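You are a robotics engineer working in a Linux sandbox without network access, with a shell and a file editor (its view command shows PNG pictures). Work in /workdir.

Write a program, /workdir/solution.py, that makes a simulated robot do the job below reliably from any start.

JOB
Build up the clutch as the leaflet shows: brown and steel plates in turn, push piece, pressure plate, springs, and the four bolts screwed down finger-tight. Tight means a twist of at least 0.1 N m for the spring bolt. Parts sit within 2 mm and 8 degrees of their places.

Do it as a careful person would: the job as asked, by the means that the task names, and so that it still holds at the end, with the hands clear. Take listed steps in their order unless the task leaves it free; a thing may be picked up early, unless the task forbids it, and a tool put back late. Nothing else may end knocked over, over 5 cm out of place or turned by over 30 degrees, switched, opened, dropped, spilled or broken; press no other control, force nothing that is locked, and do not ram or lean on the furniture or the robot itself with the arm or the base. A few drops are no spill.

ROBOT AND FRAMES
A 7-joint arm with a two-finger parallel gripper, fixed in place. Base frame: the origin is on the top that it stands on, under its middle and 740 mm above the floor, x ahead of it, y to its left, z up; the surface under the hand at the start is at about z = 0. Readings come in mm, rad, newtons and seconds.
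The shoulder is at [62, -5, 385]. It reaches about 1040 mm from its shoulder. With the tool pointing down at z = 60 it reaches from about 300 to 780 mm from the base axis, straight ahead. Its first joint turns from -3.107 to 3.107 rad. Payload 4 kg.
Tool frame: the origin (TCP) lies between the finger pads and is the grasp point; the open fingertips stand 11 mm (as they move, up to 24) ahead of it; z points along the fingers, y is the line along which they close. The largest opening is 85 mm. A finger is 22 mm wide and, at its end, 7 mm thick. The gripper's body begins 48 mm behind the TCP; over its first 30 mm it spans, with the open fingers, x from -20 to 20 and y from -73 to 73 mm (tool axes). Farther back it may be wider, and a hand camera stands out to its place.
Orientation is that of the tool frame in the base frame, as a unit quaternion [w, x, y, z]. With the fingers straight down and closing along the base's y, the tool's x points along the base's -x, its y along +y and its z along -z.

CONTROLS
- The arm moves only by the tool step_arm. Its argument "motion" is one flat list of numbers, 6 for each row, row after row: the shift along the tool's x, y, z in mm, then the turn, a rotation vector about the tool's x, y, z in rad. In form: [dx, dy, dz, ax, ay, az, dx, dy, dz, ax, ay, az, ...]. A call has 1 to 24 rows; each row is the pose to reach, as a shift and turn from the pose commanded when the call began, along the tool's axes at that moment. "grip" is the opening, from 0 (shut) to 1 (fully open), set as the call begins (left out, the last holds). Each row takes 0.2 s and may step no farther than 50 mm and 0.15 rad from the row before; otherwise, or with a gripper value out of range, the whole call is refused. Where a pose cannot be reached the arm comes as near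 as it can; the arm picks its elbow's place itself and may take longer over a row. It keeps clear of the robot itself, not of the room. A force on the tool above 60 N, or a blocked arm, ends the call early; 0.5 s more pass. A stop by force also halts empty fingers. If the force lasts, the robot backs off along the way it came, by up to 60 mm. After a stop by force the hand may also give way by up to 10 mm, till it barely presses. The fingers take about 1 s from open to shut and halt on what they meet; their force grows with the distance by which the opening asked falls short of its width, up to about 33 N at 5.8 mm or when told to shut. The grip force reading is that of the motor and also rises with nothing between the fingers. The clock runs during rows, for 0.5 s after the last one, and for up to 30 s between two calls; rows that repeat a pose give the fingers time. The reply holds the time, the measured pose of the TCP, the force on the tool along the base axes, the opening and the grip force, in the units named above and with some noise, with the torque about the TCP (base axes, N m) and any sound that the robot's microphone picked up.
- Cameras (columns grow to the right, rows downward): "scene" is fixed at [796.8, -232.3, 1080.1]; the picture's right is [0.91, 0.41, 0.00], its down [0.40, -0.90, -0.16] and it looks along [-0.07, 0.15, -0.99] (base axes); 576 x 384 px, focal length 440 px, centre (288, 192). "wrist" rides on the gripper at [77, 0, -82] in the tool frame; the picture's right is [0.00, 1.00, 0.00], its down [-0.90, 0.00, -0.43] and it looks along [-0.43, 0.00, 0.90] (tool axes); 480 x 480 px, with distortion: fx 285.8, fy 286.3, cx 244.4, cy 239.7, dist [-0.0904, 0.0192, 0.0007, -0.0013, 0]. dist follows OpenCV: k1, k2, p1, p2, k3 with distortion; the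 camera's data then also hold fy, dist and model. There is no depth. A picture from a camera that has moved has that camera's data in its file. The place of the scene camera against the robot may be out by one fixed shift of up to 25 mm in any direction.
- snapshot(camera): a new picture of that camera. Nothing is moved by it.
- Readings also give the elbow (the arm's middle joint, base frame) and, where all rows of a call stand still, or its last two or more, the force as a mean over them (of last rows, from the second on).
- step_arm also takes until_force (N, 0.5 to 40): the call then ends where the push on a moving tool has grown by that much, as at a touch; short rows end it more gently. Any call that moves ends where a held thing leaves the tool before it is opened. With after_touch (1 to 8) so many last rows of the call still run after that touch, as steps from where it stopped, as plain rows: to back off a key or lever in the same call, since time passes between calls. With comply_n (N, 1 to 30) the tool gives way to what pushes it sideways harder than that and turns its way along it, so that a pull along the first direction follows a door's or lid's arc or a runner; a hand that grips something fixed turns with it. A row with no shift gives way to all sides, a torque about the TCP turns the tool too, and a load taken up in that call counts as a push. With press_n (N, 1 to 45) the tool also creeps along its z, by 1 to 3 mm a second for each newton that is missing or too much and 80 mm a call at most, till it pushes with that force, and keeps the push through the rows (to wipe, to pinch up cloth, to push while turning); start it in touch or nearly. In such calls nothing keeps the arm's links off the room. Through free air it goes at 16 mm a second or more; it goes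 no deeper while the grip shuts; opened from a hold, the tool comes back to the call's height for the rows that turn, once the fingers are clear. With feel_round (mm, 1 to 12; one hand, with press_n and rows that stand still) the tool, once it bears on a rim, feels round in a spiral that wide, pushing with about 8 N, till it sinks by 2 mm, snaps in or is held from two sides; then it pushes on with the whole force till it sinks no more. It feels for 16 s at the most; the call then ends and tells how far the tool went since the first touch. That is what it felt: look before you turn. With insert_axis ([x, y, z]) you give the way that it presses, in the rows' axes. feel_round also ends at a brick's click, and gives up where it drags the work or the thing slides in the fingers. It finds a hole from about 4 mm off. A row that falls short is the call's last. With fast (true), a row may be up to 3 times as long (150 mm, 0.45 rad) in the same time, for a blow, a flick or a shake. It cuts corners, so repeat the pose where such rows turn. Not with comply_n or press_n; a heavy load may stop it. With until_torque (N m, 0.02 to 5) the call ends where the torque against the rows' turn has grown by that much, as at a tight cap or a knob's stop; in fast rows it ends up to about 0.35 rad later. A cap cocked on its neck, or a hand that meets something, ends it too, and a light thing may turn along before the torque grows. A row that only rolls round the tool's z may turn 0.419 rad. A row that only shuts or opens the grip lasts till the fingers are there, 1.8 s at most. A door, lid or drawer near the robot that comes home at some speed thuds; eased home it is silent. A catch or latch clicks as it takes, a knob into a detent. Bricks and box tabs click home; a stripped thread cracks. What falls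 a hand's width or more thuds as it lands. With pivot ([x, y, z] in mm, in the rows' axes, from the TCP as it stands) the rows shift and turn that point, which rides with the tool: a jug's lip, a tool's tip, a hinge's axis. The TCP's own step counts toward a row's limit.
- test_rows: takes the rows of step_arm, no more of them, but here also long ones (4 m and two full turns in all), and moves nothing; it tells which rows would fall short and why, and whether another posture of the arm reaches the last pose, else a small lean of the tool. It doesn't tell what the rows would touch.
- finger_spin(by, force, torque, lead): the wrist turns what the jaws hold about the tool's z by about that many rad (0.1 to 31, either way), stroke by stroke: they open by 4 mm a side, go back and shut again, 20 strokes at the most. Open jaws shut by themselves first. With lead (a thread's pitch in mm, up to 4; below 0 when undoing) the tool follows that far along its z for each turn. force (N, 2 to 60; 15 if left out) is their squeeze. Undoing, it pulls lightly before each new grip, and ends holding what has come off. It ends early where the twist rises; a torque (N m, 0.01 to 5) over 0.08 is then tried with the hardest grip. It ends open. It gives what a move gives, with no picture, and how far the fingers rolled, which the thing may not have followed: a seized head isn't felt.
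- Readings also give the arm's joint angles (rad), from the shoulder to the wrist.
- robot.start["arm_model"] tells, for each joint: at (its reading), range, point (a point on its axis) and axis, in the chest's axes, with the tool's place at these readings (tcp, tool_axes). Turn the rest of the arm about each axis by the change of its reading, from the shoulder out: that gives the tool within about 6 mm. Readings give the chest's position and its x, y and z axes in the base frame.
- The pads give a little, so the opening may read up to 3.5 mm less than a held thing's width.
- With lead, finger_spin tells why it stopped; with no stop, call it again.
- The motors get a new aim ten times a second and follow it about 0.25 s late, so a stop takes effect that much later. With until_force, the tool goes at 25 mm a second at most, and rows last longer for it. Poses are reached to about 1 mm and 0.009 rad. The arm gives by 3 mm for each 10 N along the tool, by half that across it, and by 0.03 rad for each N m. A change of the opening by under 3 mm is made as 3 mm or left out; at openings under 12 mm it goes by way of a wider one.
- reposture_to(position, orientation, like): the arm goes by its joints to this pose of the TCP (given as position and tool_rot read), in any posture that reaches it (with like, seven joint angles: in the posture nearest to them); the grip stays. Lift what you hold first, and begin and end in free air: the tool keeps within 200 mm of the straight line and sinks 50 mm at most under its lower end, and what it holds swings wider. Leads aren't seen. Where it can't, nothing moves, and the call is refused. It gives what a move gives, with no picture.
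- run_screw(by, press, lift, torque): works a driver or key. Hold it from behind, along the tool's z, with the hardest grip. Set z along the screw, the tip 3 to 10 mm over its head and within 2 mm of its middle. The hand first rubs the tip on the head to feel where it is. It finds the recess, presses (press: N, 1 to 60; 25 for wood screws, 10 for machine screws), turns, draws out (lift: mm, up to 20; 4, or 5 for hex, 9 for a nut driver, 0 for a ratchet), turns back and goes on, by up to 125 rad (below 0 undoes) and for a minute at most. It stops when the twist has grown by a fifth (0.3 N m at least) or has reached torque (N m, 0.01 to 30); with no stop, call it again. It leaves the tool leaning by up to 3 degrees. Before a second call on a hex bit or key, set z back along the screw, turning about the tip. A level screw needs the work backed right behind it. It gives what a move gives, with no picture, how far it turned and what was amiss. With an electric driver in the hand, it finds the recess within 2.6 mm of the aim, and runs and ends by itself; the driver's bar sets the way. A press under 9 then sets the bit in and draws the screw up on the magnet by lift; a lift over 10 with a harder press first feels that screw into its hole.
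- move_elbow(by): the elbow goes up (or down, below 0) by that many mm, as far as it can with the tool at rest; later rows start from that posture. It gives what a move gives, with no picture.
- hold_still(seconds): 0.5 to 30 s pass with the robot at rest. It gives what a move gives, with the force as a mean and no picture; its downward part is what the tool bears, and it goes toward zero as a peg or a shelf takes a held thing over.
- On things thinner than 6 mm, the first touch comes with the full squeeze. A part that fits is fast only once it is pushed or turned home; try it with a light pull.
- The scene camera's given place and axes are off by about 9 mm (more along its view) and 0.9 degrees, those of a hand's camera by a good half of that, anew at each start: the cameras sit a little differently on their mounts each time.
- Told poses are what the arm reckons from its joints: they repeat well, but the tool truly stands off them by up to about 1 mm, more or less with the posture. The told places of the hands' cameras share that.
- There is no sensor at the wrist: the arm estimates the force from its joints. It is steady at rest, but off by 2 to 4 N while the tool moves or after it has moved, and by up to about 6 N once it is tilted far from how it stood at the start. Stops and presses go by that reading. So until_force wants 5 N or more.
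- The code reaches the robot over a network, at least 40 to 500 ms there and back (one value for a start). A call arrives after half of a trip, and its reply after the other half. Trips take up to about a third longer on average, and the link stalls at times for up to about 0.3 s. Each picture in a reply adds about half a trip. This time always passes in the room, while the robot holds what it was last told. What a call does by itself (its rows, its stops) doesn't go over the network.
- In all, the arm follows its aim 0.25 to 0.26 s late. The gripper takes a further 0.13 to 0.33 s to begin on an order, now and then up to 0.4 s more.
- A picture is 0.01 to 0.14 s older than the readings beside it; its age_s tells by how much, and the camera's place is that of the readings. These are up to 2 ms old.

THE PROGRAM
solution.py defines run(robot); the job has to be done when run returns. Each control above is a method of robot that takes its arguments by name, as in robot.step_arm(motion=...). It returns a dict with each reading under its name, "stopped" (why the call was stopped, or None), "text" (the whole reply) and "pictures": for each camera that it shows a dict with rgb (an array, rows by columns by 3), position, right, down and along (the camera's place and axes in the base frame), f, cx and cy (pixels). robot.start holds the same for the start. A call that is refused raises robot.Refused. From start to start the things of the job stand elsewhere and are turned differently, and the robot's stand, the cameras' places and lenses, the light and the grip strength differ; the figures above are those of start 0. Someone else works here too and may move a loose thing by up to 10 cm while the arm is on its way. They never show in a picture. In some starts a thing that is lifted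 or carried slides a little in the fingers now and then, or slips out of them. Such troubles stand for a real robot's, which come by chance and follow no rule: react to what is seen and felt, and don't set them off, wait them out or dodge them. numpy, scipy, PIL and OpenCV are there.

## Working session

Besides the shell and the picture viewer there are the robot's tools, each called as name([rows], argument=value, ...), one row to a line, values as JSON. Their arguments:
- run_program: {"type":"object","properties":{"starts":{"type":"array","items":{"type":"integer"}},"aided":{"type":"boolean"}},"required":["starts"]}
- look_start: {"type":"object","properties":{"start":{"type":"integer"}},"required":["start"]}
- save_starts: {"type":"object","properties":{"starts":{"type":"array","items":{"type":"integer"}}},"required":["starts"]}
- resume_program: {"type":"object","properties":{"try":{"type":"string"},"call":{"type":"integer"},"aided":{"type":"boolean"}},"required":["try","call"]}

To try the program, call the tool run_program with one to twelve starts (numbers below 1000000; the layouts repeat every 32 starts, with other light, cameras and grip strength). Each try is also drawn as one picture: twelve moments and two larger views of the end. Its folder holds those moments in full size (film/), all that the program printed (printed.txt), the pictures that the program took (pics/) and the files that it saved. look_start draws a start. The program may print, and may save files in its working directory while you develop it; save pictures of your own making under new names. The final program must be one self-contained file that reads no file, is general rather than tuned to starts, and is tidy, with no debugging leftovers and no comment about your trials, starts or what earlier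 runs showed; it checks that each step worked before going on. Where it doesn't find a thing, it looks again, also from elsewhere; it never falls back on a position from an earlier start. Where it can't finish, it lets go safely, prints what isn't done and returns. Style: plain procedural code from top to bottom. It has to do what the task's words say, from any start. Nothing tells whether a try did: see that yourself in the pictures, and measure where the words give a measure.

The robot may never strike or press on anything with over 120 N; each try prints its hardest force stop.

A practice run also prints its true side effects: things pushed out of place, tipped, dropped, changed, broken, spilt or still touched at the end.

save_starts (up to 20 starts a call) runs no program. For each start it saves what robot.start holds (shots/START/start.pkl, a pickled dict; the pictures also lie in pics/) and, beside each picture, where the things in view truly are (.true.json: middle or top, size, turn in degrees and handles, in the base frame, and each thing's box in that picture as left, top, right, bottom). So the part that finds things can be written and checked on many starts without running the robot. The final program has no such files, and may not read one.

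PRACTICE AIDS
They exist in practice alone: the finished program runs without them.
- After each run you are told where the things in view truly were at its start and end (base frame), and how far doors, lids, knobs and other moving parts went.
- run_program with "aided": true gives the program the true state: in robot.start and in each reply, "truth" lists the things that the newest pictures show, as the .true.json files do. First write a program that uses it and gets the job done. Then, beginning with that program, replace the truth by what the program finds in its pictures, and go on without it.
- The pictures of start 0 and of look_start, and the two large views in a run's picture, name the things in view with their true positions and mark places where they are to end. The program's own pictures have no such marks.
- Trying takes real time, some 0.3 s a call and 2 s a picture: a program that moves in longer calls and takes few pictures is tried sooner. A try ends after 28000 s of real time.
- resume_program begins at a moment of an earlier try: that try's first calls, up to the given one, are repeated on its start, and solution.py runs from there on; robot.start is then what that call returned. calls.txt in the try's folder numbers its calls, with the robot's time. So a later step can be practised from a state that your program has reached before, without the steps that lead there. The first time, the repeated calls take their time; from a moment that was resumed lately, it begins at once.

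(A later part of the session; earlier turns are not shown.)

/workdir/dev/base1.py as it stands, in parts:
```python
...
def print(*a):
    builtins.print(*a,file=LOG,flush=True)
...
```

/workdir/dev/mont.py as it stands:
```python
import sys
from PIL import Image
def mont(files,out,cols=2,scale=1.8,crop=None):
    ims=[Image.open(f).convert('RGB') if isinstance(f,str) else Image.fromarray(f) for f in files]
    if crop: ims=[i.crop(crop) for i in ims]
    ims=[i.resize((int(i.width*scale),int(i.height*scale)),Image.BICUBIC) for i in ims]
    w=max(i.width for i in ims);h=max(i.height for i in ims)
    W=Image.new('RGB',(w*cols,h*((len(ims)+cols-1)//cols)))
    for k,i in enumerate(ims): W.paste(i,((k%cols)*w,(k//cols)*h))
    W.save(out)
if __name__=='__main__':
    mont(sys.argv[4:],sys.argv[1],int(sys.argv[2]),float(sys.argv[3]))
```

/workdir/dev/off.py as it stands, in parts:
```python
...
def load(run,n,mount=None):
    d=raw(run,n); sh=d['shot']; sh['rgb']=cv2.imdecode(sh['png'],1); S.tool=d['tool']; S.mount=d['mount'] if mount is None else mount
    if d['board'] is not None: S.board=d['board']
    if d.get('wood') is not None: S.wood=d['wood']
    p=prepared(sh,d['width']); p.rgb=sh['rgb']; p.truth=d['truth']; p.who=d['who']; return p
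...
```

```bash
cd /workdir; python3 - <<'E'
import pickle,glob,sys
sys.path.insert(0,'dev')
from mont import mont
ims=[]
for run in ('011_start3','012_start3','013_start3'):
    fs=sorted(glob.glob(f'runs/{run}/snap*top.pkl')); print(run,fs)
    for f in fs:
        d=pickle.load(open(f,'rb'))
        p=d['pictures']['wrist'] if 'pictures' in d else d
        ims.append(p['rgb'][40:400,60:420])
mont(ims[:6],'v/a.png',3,1.4)
E
cat runs/011_start3/log.txt | head -60; cat runs/012_start3/log.txt | head -60;  cat runs/013_start3/log.txt | head -60
```

```text
011_start3 ['runs/011_start3/snap014top.pkl', 'runs/011_start3/snap021top.pkl', 'runs/011_start3/snap028top.pkl']
012_start3 ['runs/012_start3/snap012top.pkl', 'runs/012_start3/snap027top.pkl']
013_start3 []
go t 7.7 [560   0 250] err [ 0.1 -0.2 -0.1] [-2.  4. -2.] q [-0.01  0.6  -0.01  1.55  0.01  0.99 -0.  ] dq 0.01 None
== ring [470. -38.   0.] friction tilt 0 depth 5 R z [ 0.  0. -1.]
go t 10.0 [470.    13.   151.02] err [ 0.1  -0.3   0.48] [-0. -2. -2.] q [ 0.02  0.62 -0.01  1.97  0.01  0.56 -0.04] dq 0.01 None
grip t 15.1 p [469.9  12.5  41.5] F [-0.3, 0.8, 0.3] w 21.2 ff 36.0 []
    0 friction plate [650.0, 110.0, 78.0] yaw 0.0 tilt 0 [76.0, 80.0] tcp [649.9 160.9  95.9] w 21.2 F [-0.1, 0.4, -0.2]
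1 [('fr', [650, 110, 48], 0, 0)]
== ring [830. -38.   0.] steel tilt 20 depth 8 R z [ 0.34  0.04 -0.94]
go t 29.0 [818.19   5.89 150.52] err [ 0.01 -0.19 -0.62] [2.75 0.82 0.25] q [-0.02  1.09 -0.02  0.95 -0.04  0.76  0.16] dq 0.02 None
grip t 34.5 p [818.9   5.8  41.5] F [2.1, -0.3, 0.4] w 18.0 ff 35.4 []
    2 steel clutch plate [650.0, 111.0, 80.0] yaw 0.0 tilt 0 [79.0, 82.0] tcp [643.7 155.4  98.8] w 18.0 F [0.2, 0.5, -1.0]
3 [('fr', [650, 110, 48], 0, 0), ('st', [650, 109, 50], 0, 0)]
== ring [470. 118.   0.] friction tilt 0 depth 5 R z [ 0.  0. -1.]
go t 48.0 [484.91 166.77 151.02] err [-0.21  0.23 -0.02] [ 0.3   1.98 -0.38] q [ 0.37  0.68  0.    1.8  -0.    0.65 -0.67] dq 0.0 None
   STOP t 51.3 p [485.2 167.   44.1] F [-0.8, 1.4, 0.5] w 28.1 ff 0.0 ["stopped in row 4: the force on the tool changed by as much as was asked; the commanded pose now lies on the row's line, as far along as the tool got"]
grip t 53.1 p [485.2 166.9  44.2] F [-0.4, 1.1, 0.2] w 21.2 ff 35.4 []
    4 friction plate [650.0, 110.0, 77.0] yaw 45.0 tilt 0 [75.0, 79.0] tcp [650.1 161.1  97.2] w 21.2 F [0.4, -0.2, -0.5]
5 [('fr', [650, 110, 48], 0, 0), ('st', [650, 109, 50], 0, 0), ('fr', [650, 109, 53], 45, 0)]
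== ring [980. -38.   0.] steel tilt 42 depth 8 R z [ 0.66 -0.1  -0.74]
go t 67.3 [978.17   7.85 149.36] err [0.23 0.25 0.14] [0.24 2.56 0.52] q [ 0.06  1.38  0.02  0.46  0.23  0.59 -0.36] dq 0.03 None
grip t 72.8 p [978.1   7.7  41.5] F [1.3, 2.3, -1.5] w 16.8 ff 36.0 []
    6 steel clutch plate [649.0, 110.0, 79.0] yaw 27.0 tilt 1 [77.0, 81.0] tcp [641.9 155.   98.3] w 16.3 F [1.2, 0.7, -2.2]
7 [('fr', [650, 110, 48], 0, 0), ('st', [650, 109, 50], 0, 0), ('st', [650, 110, 56], 31, 0), ('fr', [650, 109, 53], 45, 0)]
== ring [320. -38.   0.] friction tilt 0 depth 5 R z [ 0.  0. -1.]
go t 89.0 [307.66  11.49 151.02] err [0.04 0.31 0.68] [ 0.49 -3.97 -5.81] q [ 0.04  0.43 -0.    2.48  0.    0.23  0.2 ] dq 0.0 None
grip t 93.7 p [307.9  11.6  41.2] F [0.9, -0.3, 0.7] w 21.2 ff 35.5 []
    8 friction plate [650.0, 109.0, 79.0] yaw 0.0 tilt 0 [77.0, 81.0] tcp [650.1 159.9  96.3] w 21.2 F [-0.9, -0.6, 0.5]
9 [('fr', [650, 110, 48], 0, 0), ('st', [650, 109, 50], 0, 0), ('fr', [650, 110, 59], 0, 0), ('st', [650, 110, 56], 31, 0), ('fr', [650, 109, 53], 45, 0)]
== ring [980. 118.   0.] steel tilt 42 depth 8 R z [ 0.67  0.06 -0.74]
go t 108.7 [974.98  72.39 149.36] err [ 0.02 -0.99  0.34] [ 3.61  4.17 -2.2 ] q [ 0.07  1.36 -0.    0.51 -0.02  0.54  0.02] dq 0.01 None
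grip t 113.6 p [974.8  72.3  48.1] F [1.4, 1.7, -1.1] w 0.0 ff 28.7 []
    10 steel clutch plate [650.0, 110.0, 56.0] yaw 31.0 tilt 0 [55.0, 57.0] tcp [641.5  64.7  98. ] w 0.0 F [1.4, 2.0, -1.4]
11 [('fr', [650, 110, 48], 0, 0), ('st', [650, 109, 50], 0, 0), ('fr', [650, 110, 59], 0, 0), ('st', [650, 110, 56], 31, 0), ('fr', [650, 109, 53], 45, 0)]
== ring [320. 118.   0.] friction tilt 0 depth 5 R z [ 0.  0. -1.]
go t 130.7 [322.67 168.93 151.02] err [0.43 0.37 0.18] [0.   0.   4.37] q [ 0.58  0.5   0.02  2.28 -0.02  0.36 -0.59] dq 0.03 None
grip t 135.7 p [323.3 169.   40.7] F [0.4, 0.0, -1.2] w 21.2 ff 35.9 []
    12 friction plate [650.0, 110.0, 80.0] yaw 45.0 tilt 0 [78.0, 81.0] tcp [650.5 160.7  96.9] w 21.2 F [-0.5, -0.4, -0.6]
13 [('fr', [650, 110, 48], 0, 0), ('st', [650, 109, 50], 0, 0), ('fr', [650, 110, 59], 0, 0), ('st', [650, 110, 56], 31, 0), ('fr', [650, 109, 53], 45, 0), ('fr', [650, 109, 62], 45, 0)]
go t 150.9 [632.17 110.   159.18] err [ 0.23  0.1  -0.28] [-3.78  1.66 -2.39] q [ 0.22  0.79  0.02  1.55  0.06  0.61 -0.26] dq 0.02 None
== push
go t 153.8 [650.    0.  124.4] err [ 0.4 -0.2  0.3] [ 2. -2.  0.] q [-0.01  0.95 -0.01  1.28  0.01  0.9  -0.01] dq 0.01 None
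grip t 159.0 p [649.7   0.5  64.6] F [0.9, -0.8, 0.1] w 11.6 ff 35.5 []
    16 brass push piece [650.0, 0.0, 141.0] yaw 0.0 tilt 1 [123.0, 159.0] tcp [649.6   0.5 174.4] w 11.6 F [0.5, 0.5, -0.3]
    17 brass push piece [650.0, 110.0, 132.0] yaw 0.0 tilt 1 [114.0, 149.0] tcp [649.9 109.3 164.5] w 11.6 F [-0.4, -0.6, -1.6]
    18 brass push piece [650.0, 110.0, 102.0] yaw 0.0 tilt 1 [84.0, 120.0] tcp [650.4 110.1 135.8] w 11.6 F [0.6, 0.7, 0.2]
down t 167.7 p [650.1 109.9 112.8] F [0.0, 0.3, -0.5] w 11.6 ff 35.5 []
    19 brass push piece [650.0, 110.0, 79.0] yaw 0.0 tilt 1 [61.0, 97.0] tcp [650.1 109.9 112.8] w 11.6 F [0.0, 0.3, -0.5]
20 [('fr', [650, 110, 48], 0, 0), ('st', [650, 109, 50], 0, 0), ('fr', [650, 110, 59], 0, 0), ('st', [650, 110, 56], 31, 0), ('fr', [650, 109, 53], 45, 0), ('fr', [650, 109, 62], 45, 0), ('br', [650, 110, 67], 0, 0)]
go t 175.1 [632.17 110.   159.18] err [0.23 0.3  0.42] [-0.2  -0.33  1.99] q [ 0.21  0.79  0.01  1.56  0.07  0.6  -0.26] dq 0.01 None
== pressure
go t 178.4 [823.82 118.   119.02] err [ 0.28  0.5  -0.72] [0.   0.96 0.  ] q [ 0.18  1.2   0.02  0.79  0.05  0.85 -0.2 ] dq 0.02 None
grip t 183.1 p [823.6 118.1  59.6] F [0.4, 1.1, 0.0] w 26.0 ff 35.8 []
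    23 pressure plate [830.0, 119.0, 143.0] yaw 0.0 tilt 0 [131.0, 155.0] tcp [823.5 118.9 168.8] w 26.0 F [-0.1, -0.1, -4.3]
    24 pressure plate [651.0, 110.0, 135.0] yaw 0.0 tilt 0 [123.0, 147.0] tcp [644.4 109.1 160.3] w 26.0 F [0.0, 2.1, -1.9]
    25 pressure plate [651.0, 109.0, 113.0] yaw 0.0 tilt 0 [101.0, 125.0] tcp [644.1 109.6 139.1] w 26.0 F [0.5, 1.3, -2.4]
down t 192.4 p [644.4 109.6 120.9] F [-0.1, 0.7, -2.5] w 26.0 ff 35.6 []
    26 pressure plate [651.0, 110.0, 96.0] yaw 0.0 tilt 0 [84.0, 108.0] tcp [644.4 109.6 120.9] w 26.0 F [-0.1, 0.7, -2.5]
27 [('fr', [650, 110, 48], 0, 0), ('st', [650, 109, 50], 0, 0), ('fr', [650, 110, 59], 0, 0), ('st', [650, 110, 56], 31, 0), ('fr', [650, 109, 53], 45, 0), ('fr', [650, 109, 62], 45, 0), ('br', [650, 110, 67], 0, 0), ('pr', [651, 110, 77], 0, 0)]
go t 198.8 [632.17 110.   159.18] err [ 0.93  0.1  -0.58] [-1.99 -2.32 -0.2 ] q [ 0.22  0.79  0.02  1.56  0.05  0.6  -0.25] dq 0.02 None
== spring [575, -42, 0]
go t 200.8 [575. -42. 141.] err [-0.2 -0.5 -0.4] [-4. -2.  2.] q [-0.08  0.8   0.    1.59  0.    0.75  0.08] dq 0.01 None
grip t 205.4 p [575.2 -41.8  50.8] F [-0.1, 0.7, -0.4] w 19.6 ff 35.9 []
    0 clutch spring [668.0, 128.0, 121.0] yaw 45.0 tilt 0 [108.0, 133.0] tcp [668.3 127.9 146.9] w 19.6 F [0.5, -0.2, 0.4]
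   STOP t 214.9 p [669.2 128.  111.4] F [0.1, -0.1, -0.6] w 19.6 ff 35.7 ["stopped in row 21: the force on the tool changed by as much as was asked; the commanded pose now lies on the row's line, as far along as the tool got"]
down t 214.9 p [669.2 128.  111.4] F [0.1, -0.1, -0.6] w 19.6 ff 35.7 ["stopped in row 21: the force on the tool changed by as much as was asked; the commanded pose now lies on the row's line, as far along as the tool got"]
    1 clutch spring [669.0, 128.0, 86.0] yaw 45.0 tilt 0 [73.0, 98.0] tcp [669.2 128.  111.4] w 19.6 F [0.1, -0.1, -0.6]
2 [('clutch s', [668.0, 128.0, 86.0], 45, 0)]
== spring [625, -42, 0]
go t 220.9 [625. -42. 141.] err [ 0.6 -0.4  0. ] [-2. -2. -2.] q [-0.08  0.88 -0.    1.38  0.01  0.87  0.07] dq 0.01 None
grip t 225.6 p [625.7 -42.1  50.5] F [1.2, 0.4, -0.7] w 19.6 ff 36.1 []
    3 clutch spring [631.0, 128.0, 121.0] yaw 5.0 tilt 0 [108.0, 134.0] tcp [632.  127.7 147.1] w 19.6 F [0.1, -0.1, -0.3]
   STOP t 235.0 p [632.1 128.4 111.4] F [0.8, 1.2, 0.1] w 19.6 ff 35.8 ["stopped in row 22: the force on the tool changed by as much as was asked; the commanded pose now lies on the row's line, as far along as the tool got"]
down t 235.0 p [632.1 128.4 111.4] F [0.8, 1.2, 0.1] w 19.6 ff 35.8 ["stopped in row 22: the force on the tool changed by as much as was asked; the commanded pose now lies on the row's line, as far along as the tool got"]
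    4 clutch spring [632.0, 129.0, 86.0] yaw 5.0 tilt 0 [73.0, 98.0] tcp [632.1 128.4 111.4] w 19.6 F [0.8, 1.2, 0.1]
5 [('clutch s', [668.0, 128.0, 86.0], 45, 0), ('clutch s', [632.0, 129.0, 86.0], 6, 0)]
== spring [675, -42, 0]
go t 242.5 [675. -42. 141.] err [ 0.2  0.  -0.5] [ 0.  2. -4.] q [-0.07  0.99  0.01  1.15 -0.01  1.01  0.07] dq 0.01 None
grip t 247.4 p [675.6 -42.2  51.1] F [-0.1, -0.4, 0.0] w 19.2 ff 36.3 []
    6 clutch spring [632.0, 92.0, 121.0] yaw 145.0 tilt 0 [108.0, 133.0] tcp [632.5  92.  147.1] w 19.2 F [0.5, -0.9, -1.1]
   STOP t 256.6 p [632.5  91.9 112. ] F [-0.2, 0.2, 1.0] w 19.2 ff 36.1 ["stopped in row 21: the force on the tool changed by as much as was asked; the commanded pose now lies on the row's line, as far along as the tool got"]
down t 256.6 p [632.5  91.9 112. ] F [-0.2, 0.2, 1.0] w 19.2 ff 36.1 ["stopped in row 21: the force on the tool changed by as much as was asked; the commanded pose now lies on the row's line, as far along as the tool got"]
    7 clutch spring [632.0, 92.0, 86.0] yaw 145.0 tilt 0 [73.0, 98.0] tcp [632.5  91.9 112. ] w 19.2 F [-0.2, 0.2, 1.0]
8 [('clutch s', [668.0, 128.0, 86.0], 45, 0), ('clutch s', [632.0, 129.0, 86.0], 6, 0), ('clutch s', [632.0, 92.0, 86.0], 145, 0)]
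== spring [725, -42, 0]
go t 262.7 [725. -42. 141.] err [ 0.2  0.  -0.4] [-2.  4.  2.] q [-0.06  1.11  0.01  0.85 -0.    1.18  0.07] dq 0.01 None
grip t 267.8 p [725.3 -41.8  51.3] F [-0.2, -0.3, 1.3] w 18.0 ff 35.9 []
    9 clutch spring [668.0, 92.0, 121.0] yaw 111.0 tilt 1 [108.0, 133.0] tcp [669.   90.5 147.5] w 18.0 F [0.0, -0.1, 0.1]
   STOP t 277.0 p [668.9  91.5 112.3] F [0.8, -0.5, 0.4] w 18.0 ff 36.1 ["stopped in row 22: the force on the tool changed by as much as was asked; the commanded pose now lies on the row's line, as far along as the tool got"]
down t 277.0 p [668.9  91.5 112.3] F [0.8, -0.5, 0.4] w 18.0 ff 36.1 ["stopped in row 22: the force on the tool changed by as much as was asked; the commanded pose now lies on the row's line, as far along as the tool got"]
    10 clutch spring [668.0, 92.0, 86.0] yaw 112.0 tilt 1 [73.0, 98.0] tcp [668.9  91.5 112.3] w 18.0 F [0.8, -0.5, 0.4]
11 [('clutch s', [668.0, 128.0, 86.0], 45, 0), ('clutch s', [632.0, 129.0, 86.0], 6, 0), ('clutch s', [632.0, 92.0, 86.0], 145, 0), ('clutch s', [668.0, 92.0, 86.0], 112, 0)]
go t 284.7 [632.17 110.   159.18] err [0.73 0.3  0.02] [-0.4   1.66  3.98] q [ 0.22  0.79  0.02  1.55  0.05  0.61 -0.24] dq 0.02 None
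== bolt [670, -95, 39]
go t 287.2 [670.  -95.  145.9] err [ 0.6 -0.1 -0.6] [-4. -2.  2.] q [-0.16  0.98 -0.01  1.14  0.01  1.02  0.15] dq 0.01 None
grip t 292.1 p [670.2 -94.9  56.1] F [0.1, -0.5, 0.7] w 12.8 ff 35.9 []
    14 spring bolt [668.0, 128.0, 119.0] yaw 0.0 tilt 0 [106.0, 131.0] tcp [668.7 128.1 148.6] w 12.8 F [-0.3, -0.5, -0.2]
   STOP t 299.8 p [668.3 127.9 134.1] F [-0.6, 0.1, 1.2] w 12.8 ff 36.5 ["stopped in row 13: the force on the tool changed by as much as was asked; the commanded pose now lies on the row's line, as far along as the tool got"]
down t 299.8 p [668.3 127.9 134.1] F [-0.6, 0.1, 1.2] w 12.8 ff 36.5 ["stopped in row 13: the force on the tool changed by as much as was asked; the commanded pose now lies on the row's line, as far along as the tool got"]
    15 spring bolt [668.0, 128.0, 104.0] yaw 0.0 tilt 0 [92.0, 117.0] tcp [668.3 127.9 134.1] w 12.8 F [-0.6, 0.1, 1.2]
time_s: 362.7
spin t 362.7 p [668.3 127.8 131.7] F [-0.1, -1.3, -0.3] w 20.1 ff 0.1 ['fingers rolled: 15.533', 'strokes: 6']
    16 spring bolt [668.0, 128.0, 101.0] yaw -171.0 tilt 0 [89.0, 114.0] tcp [668.3 127.8 131.7] w 20.1 F [-0.1, -1.3, -0.3]
time_s: 435.2
spin t 435.2 p [668.9 128.1 128.8] F [-0.2, 0.3, -0.6] w 20.1 ff 0.0 ['fingers rolled: 15.708', 'strokes: 6']
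    17 spring bolt [668.0, 128.0, 98.0] yaw 9.0 tilt 0 [86.0, 111.0] tcp [668.9 128.1 128.8] w 20.1 F [-0.2, 0.3, -0.6]
   STOP t 488.1 p [668.  128.1 127.1] F [-0.3, -0.2, -0.5] w 20.1 ff 0.0 ['fingers rolled: 8.762', 'strokes: 5', 'stopped: the twist at the wrist rose to the torque asked for']
time_s: 488.1
spin t 488.1 p [668.  128.1 127.1] F [-0.3, -0.2, -0.5] w 20.1 ff 0.0 ['fingers rolled: 8.762', 'strokes: 5', 'stopped: the twist at the wrist rose to the torque asked for']
    18 spring bolt [668.0, 128.0, 96.0] yaw -146.0 tilt 0 [84.0, 109.0] tcp [668.  128.1 127.1] w 20.1 F [-0.3, -0.2, -0.5]
19 [('spring b', [668.0, 128.0, 96.0], -146, 0)]
== bolt [696, -138, 25]
go t 496.2 [ 696.  -138.   131.9] err [ 0.6  0.3 -0.1] [ 1.95  6.02 -3.45] q [-0.22  1.08 -0.01  0.95  0.01  1.11  0.22] dq 0.01 None
grip t 501.3 p [ 696.3 -137.7   41.6] F [0.6, -0.6, 0.5] w 13.3 ff 35.6 []
    21 spring bolt [632.0, 128.0, 119.0] yaw 61.0 tilt 1 [107.0, 132.0] tcp [632.4 127.9 148.4] w 13.3 F [0.2, 0.7, 0.0]
   STOP t 509.4 p [632.4 127.8 133.5] F [-0.2, 0.4, 1.2] w 12.8 ff 35.7 ["stopped in row 14: the force on the tool changed by as much as was asked; the commanded pose now lies on the row's line, as far along as the tool got"]
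down t 509.4 p [632.4 127.8 133.5] F [-0.2, 0.4, 1.2] w 12.8 ff 35.7 ["stopped in row 14: the force on the tool changed by as much as was asked; the commanded pose now lies on the row's line, as far along as the tool got"]
    22 spring bolt [632.0, 128.0, 104.0] yaw 61.0 tilt 0 [92.0, 117.0] tcp [632.4 127.8 133.5] w 12.8 F [-0.2, 0.4, 1.2]
time_s: 571.9
spin t 571.9 p [632.4 127.6 130.1] F [-0.6, -0.1, 0.2] w 20.1 ff 0.1 ['fingers rolled: 15.708', 'strokes: 6']
[ 708.7 -196.6 1088.3] [-0.03  0.13 -0.99]
go t 7.7 [560   0 300] err [ 0.2  0.2 -0.1] [0. 0. 2.] q [-0.02  0.54 -0.02  1.48  0.01  1.12 -0.01] dq 0.02 None
go t 16.1 [ 838.7 -156.6  700. ] err [ 0.   0.  -0.3] [-4.  2. -2.] q [-0.35  0.46 -0.05  1.31 -2.11  0.36 -2.55] dq 0.05 None
0 [ 838.7 -156.6  699.7] [ 0.  0.  1.  1.  0. -0. -0.  1. -0.]
go t 32.9 [ 838.7 -156.6  700. ] err [-0.1 -0.4  0.2] [ 0.   -0.    2.83] q [-0.28  0.46  0.07  1.31 -2.09  0.4   2.1 ] dq 0.07 None
1 [ 838.4 -157.1  700. ] [-0.    0.01  1.    0.   -1.    0.01  1.    0.   -0.  ]
go t 36.2 [ 838.7 -156.6  700. ] err [-0.3 -0.5  0. ] [ 0.   -0.    2.83] q [-0.28  0.46  0.07  1.31 -2.09  0.4   2.1 ] dq 0.07 None
2 [ 838.4 -157.1  699.9] [-0.  0.  1.  0. -1.  0.  1.  0.  0.]
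go t 49.5 [ 838.7 -156.6  700. ] err [0.4 0.3 0.5] [-1.41  2.83 -1.41] q [-0.32  0.46  0.    1.31 -2.09  0.37 -1.02] dq 0.02 None
3 [ 839.1 -156.4  700.4] [-0.  0.  1. -0.  1. -0. -1. -0. -0.]
go t 59.0 [ 500 -350  350] err [-0.4  0.3 -0.5] [ 2. -0. -2.] q [-0.67  0.65  0.01  1.12 -0.01  1.38  0.68] dq 0.01 None
0.0
13.9
26.0
40.0
60.0
84.8
```

View /workdir/v/a.png

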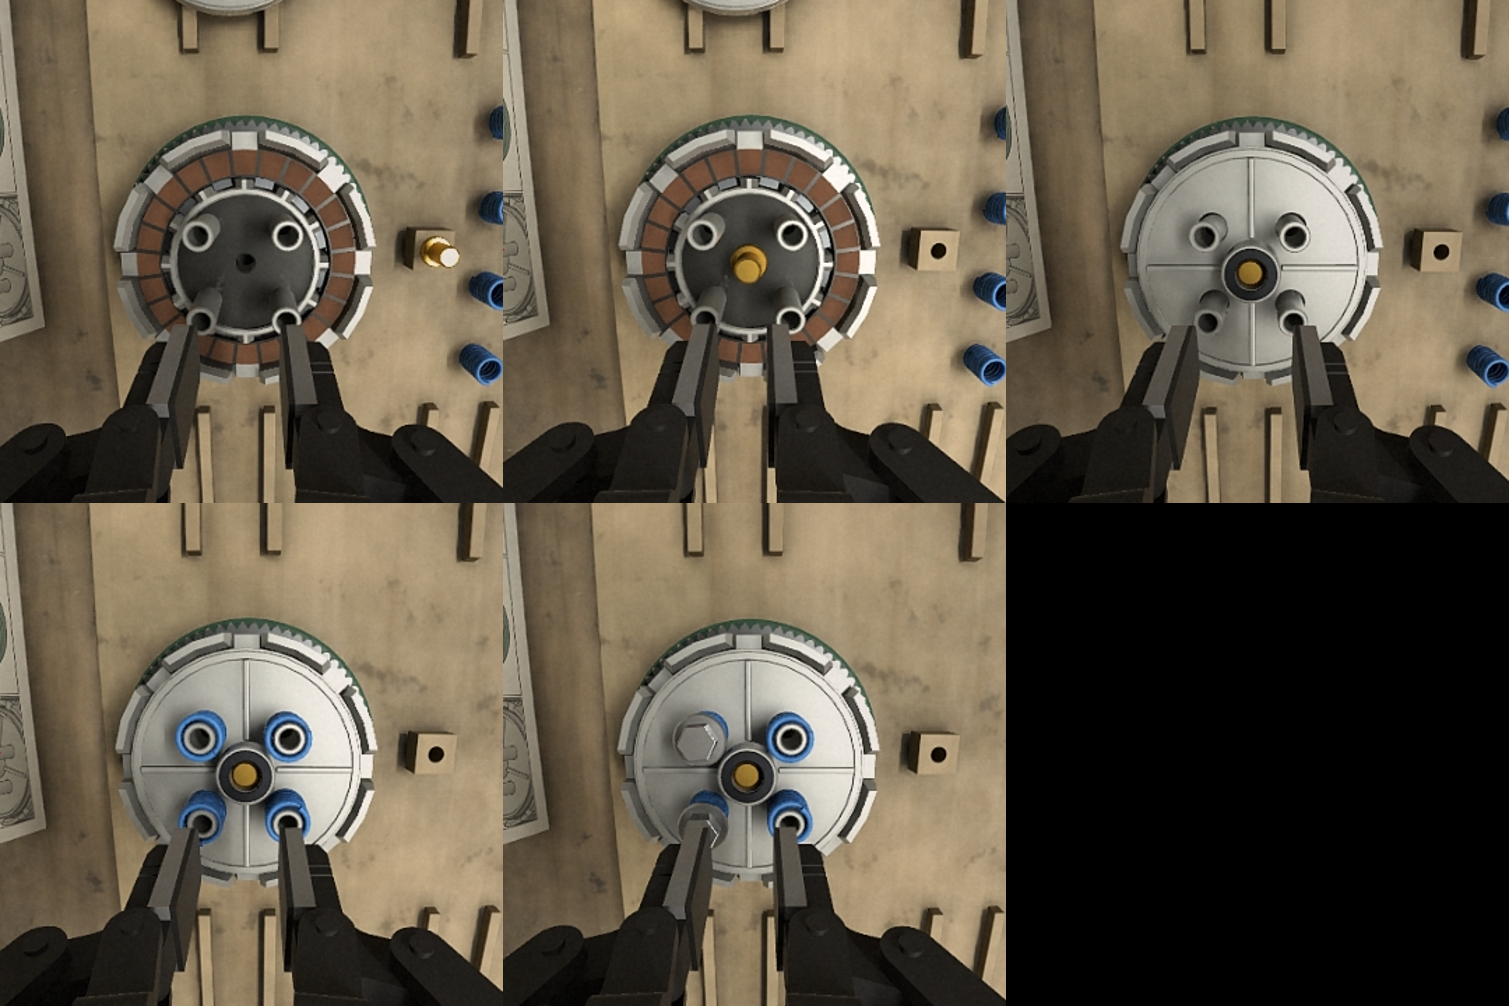

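```bash
cd /workdir; export OMP_NUM_THREADS=1; (python3 dev/t_plan.py 014_start2 014_start16 | grep -v -e frict -e spring > /tmp/a.txt &  python3 dev/t_plan.py 015_start5 015_start30 | grep -v -e frict -e spring > /tmp/b.txt; wait); cat /tmp/a.txt /tmp/b.txt
```

```text
[[-3.05 -2.2  -3.05  0.03 -3.05 -2.04 -3.05]
 [ 3.05  2.2   3.05  2.53  3.05  2.04  3.05]]
014_start2
 steel  [ 330 -147   23] L0 0.1s cost 7.5+4.4 w17.3 tilt 42->42 q [ 0.1  0.4 -0.2] [-0.8  1.2  2.2] z 79.0
 steel  [ 179 -147   25] L0 0.2s cost 2.5+2.8 w17.3 tilt 10->10 q [0.2 1.3 1.6] [0.2 0.9 1.1] z 78.4
 steel  [329   9  24] L0 0.1s cost 7.6+3.5 w17.3 tilt 42->42 q [-0.   0.4  0. ] [-0.8  1.2  2.2] z 79.0
 push p [ -74 -112   28] L0 0.1s cost 0.3+0.7 w11.7 tilt 0->0 q [0.  0.6 0.1] [-0.   0.9 -0.2] z 65.4
 pressu [179   8  23] L0 0.2s cost 2.2+1.7 w25.5 tilt 10->10 q [ 0.   1.1 -0.1] [ 0.   0.6 -0.2] z 85.6
 bolt [-157 -249   15] L0 0.0s cost 0.1+0.1 w13 tilt 0->0 q [-0.   0.4 -0. ] [-0.   1.  -0.5] z 105.9
 bolt [ -21 -204   30] L0 0.0s cost 0.1+0.1 w13 tilt 0->0 q [0.  0.7 0. ] [-0.   0.9 -0.2] z 105.9
 bolt [ 115 -245   12] L113 0.7s NONE
 bolt [ -71 -258   11] L113 1.7s cost 2.1+4.1 w20.6 tilt 12->38 q [-0.3  0.7  2.1] [1.4 0.7 0.1] z 21.2
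 bolt [-184  -64   21] L63 0.0s cost 4.0+0.6 w13 tilt 63->0 q [-0.6  1.6  2.8] [-0.   1.   1.1] z 105.9
014_start16
 steel  [331   9  24] L0 0.3s cost 1.8+2.9 w17.3 tilt 20->20 q [0.  0.6 0. ] [0.3 0.9 0.5] z 76.4
 steel  [ 331 -147   24] L0 0.4s cost 1.3+2.7 w17.3 tilt 10->10 q [0.  0.7 0. ] [0.2 0.8 0.7] z 78.2
 steel  [ 181 -147   24] L0 0.4s cost 1.4+2.3 w17.3 tilt 10->10 q [0.1 0.7 0.3] [0.2 0.7 0.6] z 78.2
 push p [ -60 -101   30] L0 0.2s cost 0.3+0.9 w11.7 tilt 0->0 q [0.  0.8 0. ] [-0.   0.5 -0.7] z 65.2
 pressu [181   8  23] L0 0.2s cost 1.0+1.7 w25.5 tilt 10->10 q [0.  0.4 0. ] [0.1 0.9 0.3] z 85.8
 bolt [  39 -249   16] L0 0.0s cost 0.1+0.1 w13 tilt 0->0 q [0.  0.9 0.1] [0.  0.6 0.4] z 105.7
 bolt [ 148 -246   15] L0 0.0s cost 0.1+0.1 w13 tilt 0->0 q [-0.   0.7 -0.1] [0.  0.7 0.3] z 105.7
 bolt [-127 -206   26] L176 2.3s cost 1.9+8.8 w20.6 tilt 31->37 q [ 0.8  0.7 -1.8] [-0.1  1.7 -0.1] z 22.8
 bolt [  62 -106   23] L115 1.0s cost 0.5+8.1 w20.6 tilt 0->0 q [ 0.   0.5 -0.2] [0.  0.7 0. ] z 22.8
 bolt [ -58 -108   23] L115 1.2s cost 2.4+3.7 w20.6 tilt 12->40 q [-0.   0.3  0. ] [-0.4  1.3 -0.3] z 21.0
 bolt [148 -76  21] L63 1.9s cost 1.6+3.9 w20.6 tilt 0->0 q [-0.   0.3 -0.8] [-0.   0.5 -1.7] z 21.0
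 bolt [  90 -241   12] L110 1.3s cost 3.6+3.7 w20.6 tilt 12->35 q [ 0.1  1.2 -2.7] [-0.3  1.2 -0.3] z 21.0
 bolt [148 -76  21] L63 1.9s cost 1.6+3.9 w20.6 tilt 0->0 q [-0.   0.3 -0.8] [-0.   0.5 -1.7] z 21.0
 bolt [  62 -106   21] L63 0.0s cost 3.7+0.5 w13 tilt 63->0 q [ 0.8  1.6 -2.6] [ 0.   0.6 -0.5] z 105.7
[[-3.05 -2.2  -3.05  0.03 -3.05 -2.04 -3.05]
 [ 3.05  2.2   3.05  2.53  3.05  2.04  3.05]]
015_start5
 steel  [ 330 -148   21] L0 0.3s cost 2.6+3.0 w17.3 tilt 30->30 q [-0.1  1.  -0.1] [0.4 0.9 0.4] z 77.0
 steel  [ 180 -149   23] L0 0.3s cost 1.9+2.6 w17.3 tilt 20->20 q [0.2 0.7 0.2] [0.4 0.7 0.5] z 76.4
 steel  [330   8  21] L0 0.1s cost 2.3+2.2 w17.3 tilt 30->30 q [0.2 0.6 0. ] [0.4 1.1 0.5] z 77.0
 push p [   0 -110   29] L0 0.2s cost 0.3+0.9 w11.7 tilt 0->0 q [0.  0.5 0.2] [-0.   0.4 -0.5] z 65.2
 pressu [179   8  21] L0 0.3s cost 1.5+1.7 w25.5 tilt 20->20 q [0.1 0.5 0. ] [0.1 1.  0.3] z 85.2
 bolt [  48 -246   15] L0 0.1s cost 0.1+0.1 w13 tilt 0->0 q [0.  0.6 0.1] [0.  0.5 0.3] z 105.7
 bolt [ 129 -248   14] L0 0.0s cost 0.1+0.1 w13 tilt 0->0 q [-0.   0.5 -0.1] [0.  0.6 0.3] z 105.7
 bolt [ -35 -240   14] L0 0.1s cost 0.2+0.2 w13 tilt 0->0 q [0.  0.8 0.5] [0.  0.5 0.3] z 105.7
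 bolt [-113 -212   22] L110 1.7s cost 2.7+4.0 w20.6 tilt 12->35 q [-0.2  1.2  2.4] [-0.2  1.4 -0.3] z 21.0
 bolt [  52 -144   21] L63 1.7s cost 0.6+3.3 w20.6 tilt 0->0 q [-0.   0.4 -0.6] [-0.   0.4 -0.6] z 21.0
 bolt [  52 -144   21] L63 1.7s cost 0.6+3.3 w20.6 tilt 0->0 q [-0.   0.4 -0.6] [-0.   0.4 -0.6] z 21.0
 bolt [  52 -144   21] L63 1.6s cost 0.6+3.3 w20.6 tilt 0->0 q [-0.   0.4 -0.6] [-0.   0.4 -0.6] z 21.0
015_start30
 steel  [329   7  23] L0 0.1s cost 7.6+4.3 w17.3 tilt 42->42 q [-0.   0.4  0. ] [-0.8  1.2  2.1] z 78.8
 steel  [ 179 -148   24] L0 0.1s cost 2.5+2.8 w17.3 tilt 10->10 q [0.2 1.3 1.6] [0.2 0.9 1.1] z 78.2
 steel  [ 329 -149   23] L0 0.1s cost 7.5+3.6 w17.3 tilt 42->42 q [ 0.1  0.4 -0.2] [-0.8  1.2  2.1] z 78.8
 push p [  29 -112   31] L0 0.1s cost 0.3+0.6 w11.7 tilt 0->0 q [-0.   0.9 -0. ] [-0.   0.9 -0.2] z 65.2
 pressu [179   7  23] L0 0.2s cost 2.6+1.2 w25.5 tilt 50->50 q [ 0.1 -0.4 -0.1] [ 0.  -0.8 -0. ] z 77.9
 bolt [ -46 -248   17] L0 0.1s cost 0.2+0.3 w13 tilt 0->0 q [-0.   0.7 -0.8] [-0.  1. -1.] z 105.7
 bolt [ 90 106  16] L0 0.1s cost 0.7+0.0 w13 tilt 0->0 q [ 0.   1.2 -0. ] [-0.   0.9  0.1] z 105.7
 bolt [  75 -240   17] L0 0.1s cost 0.3+0.4 w13 tilt 0->0 q [-0.   1.1 -1.3] [-0.   0.9 -1. ] z 105.7
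 bolt [ -90 -221   30] L0 0.0s cost 0.1+0.1 w13 tilt 0->0 q [0.  0.6 0.1] [-0.   1.  -0.1] z 105.7
```

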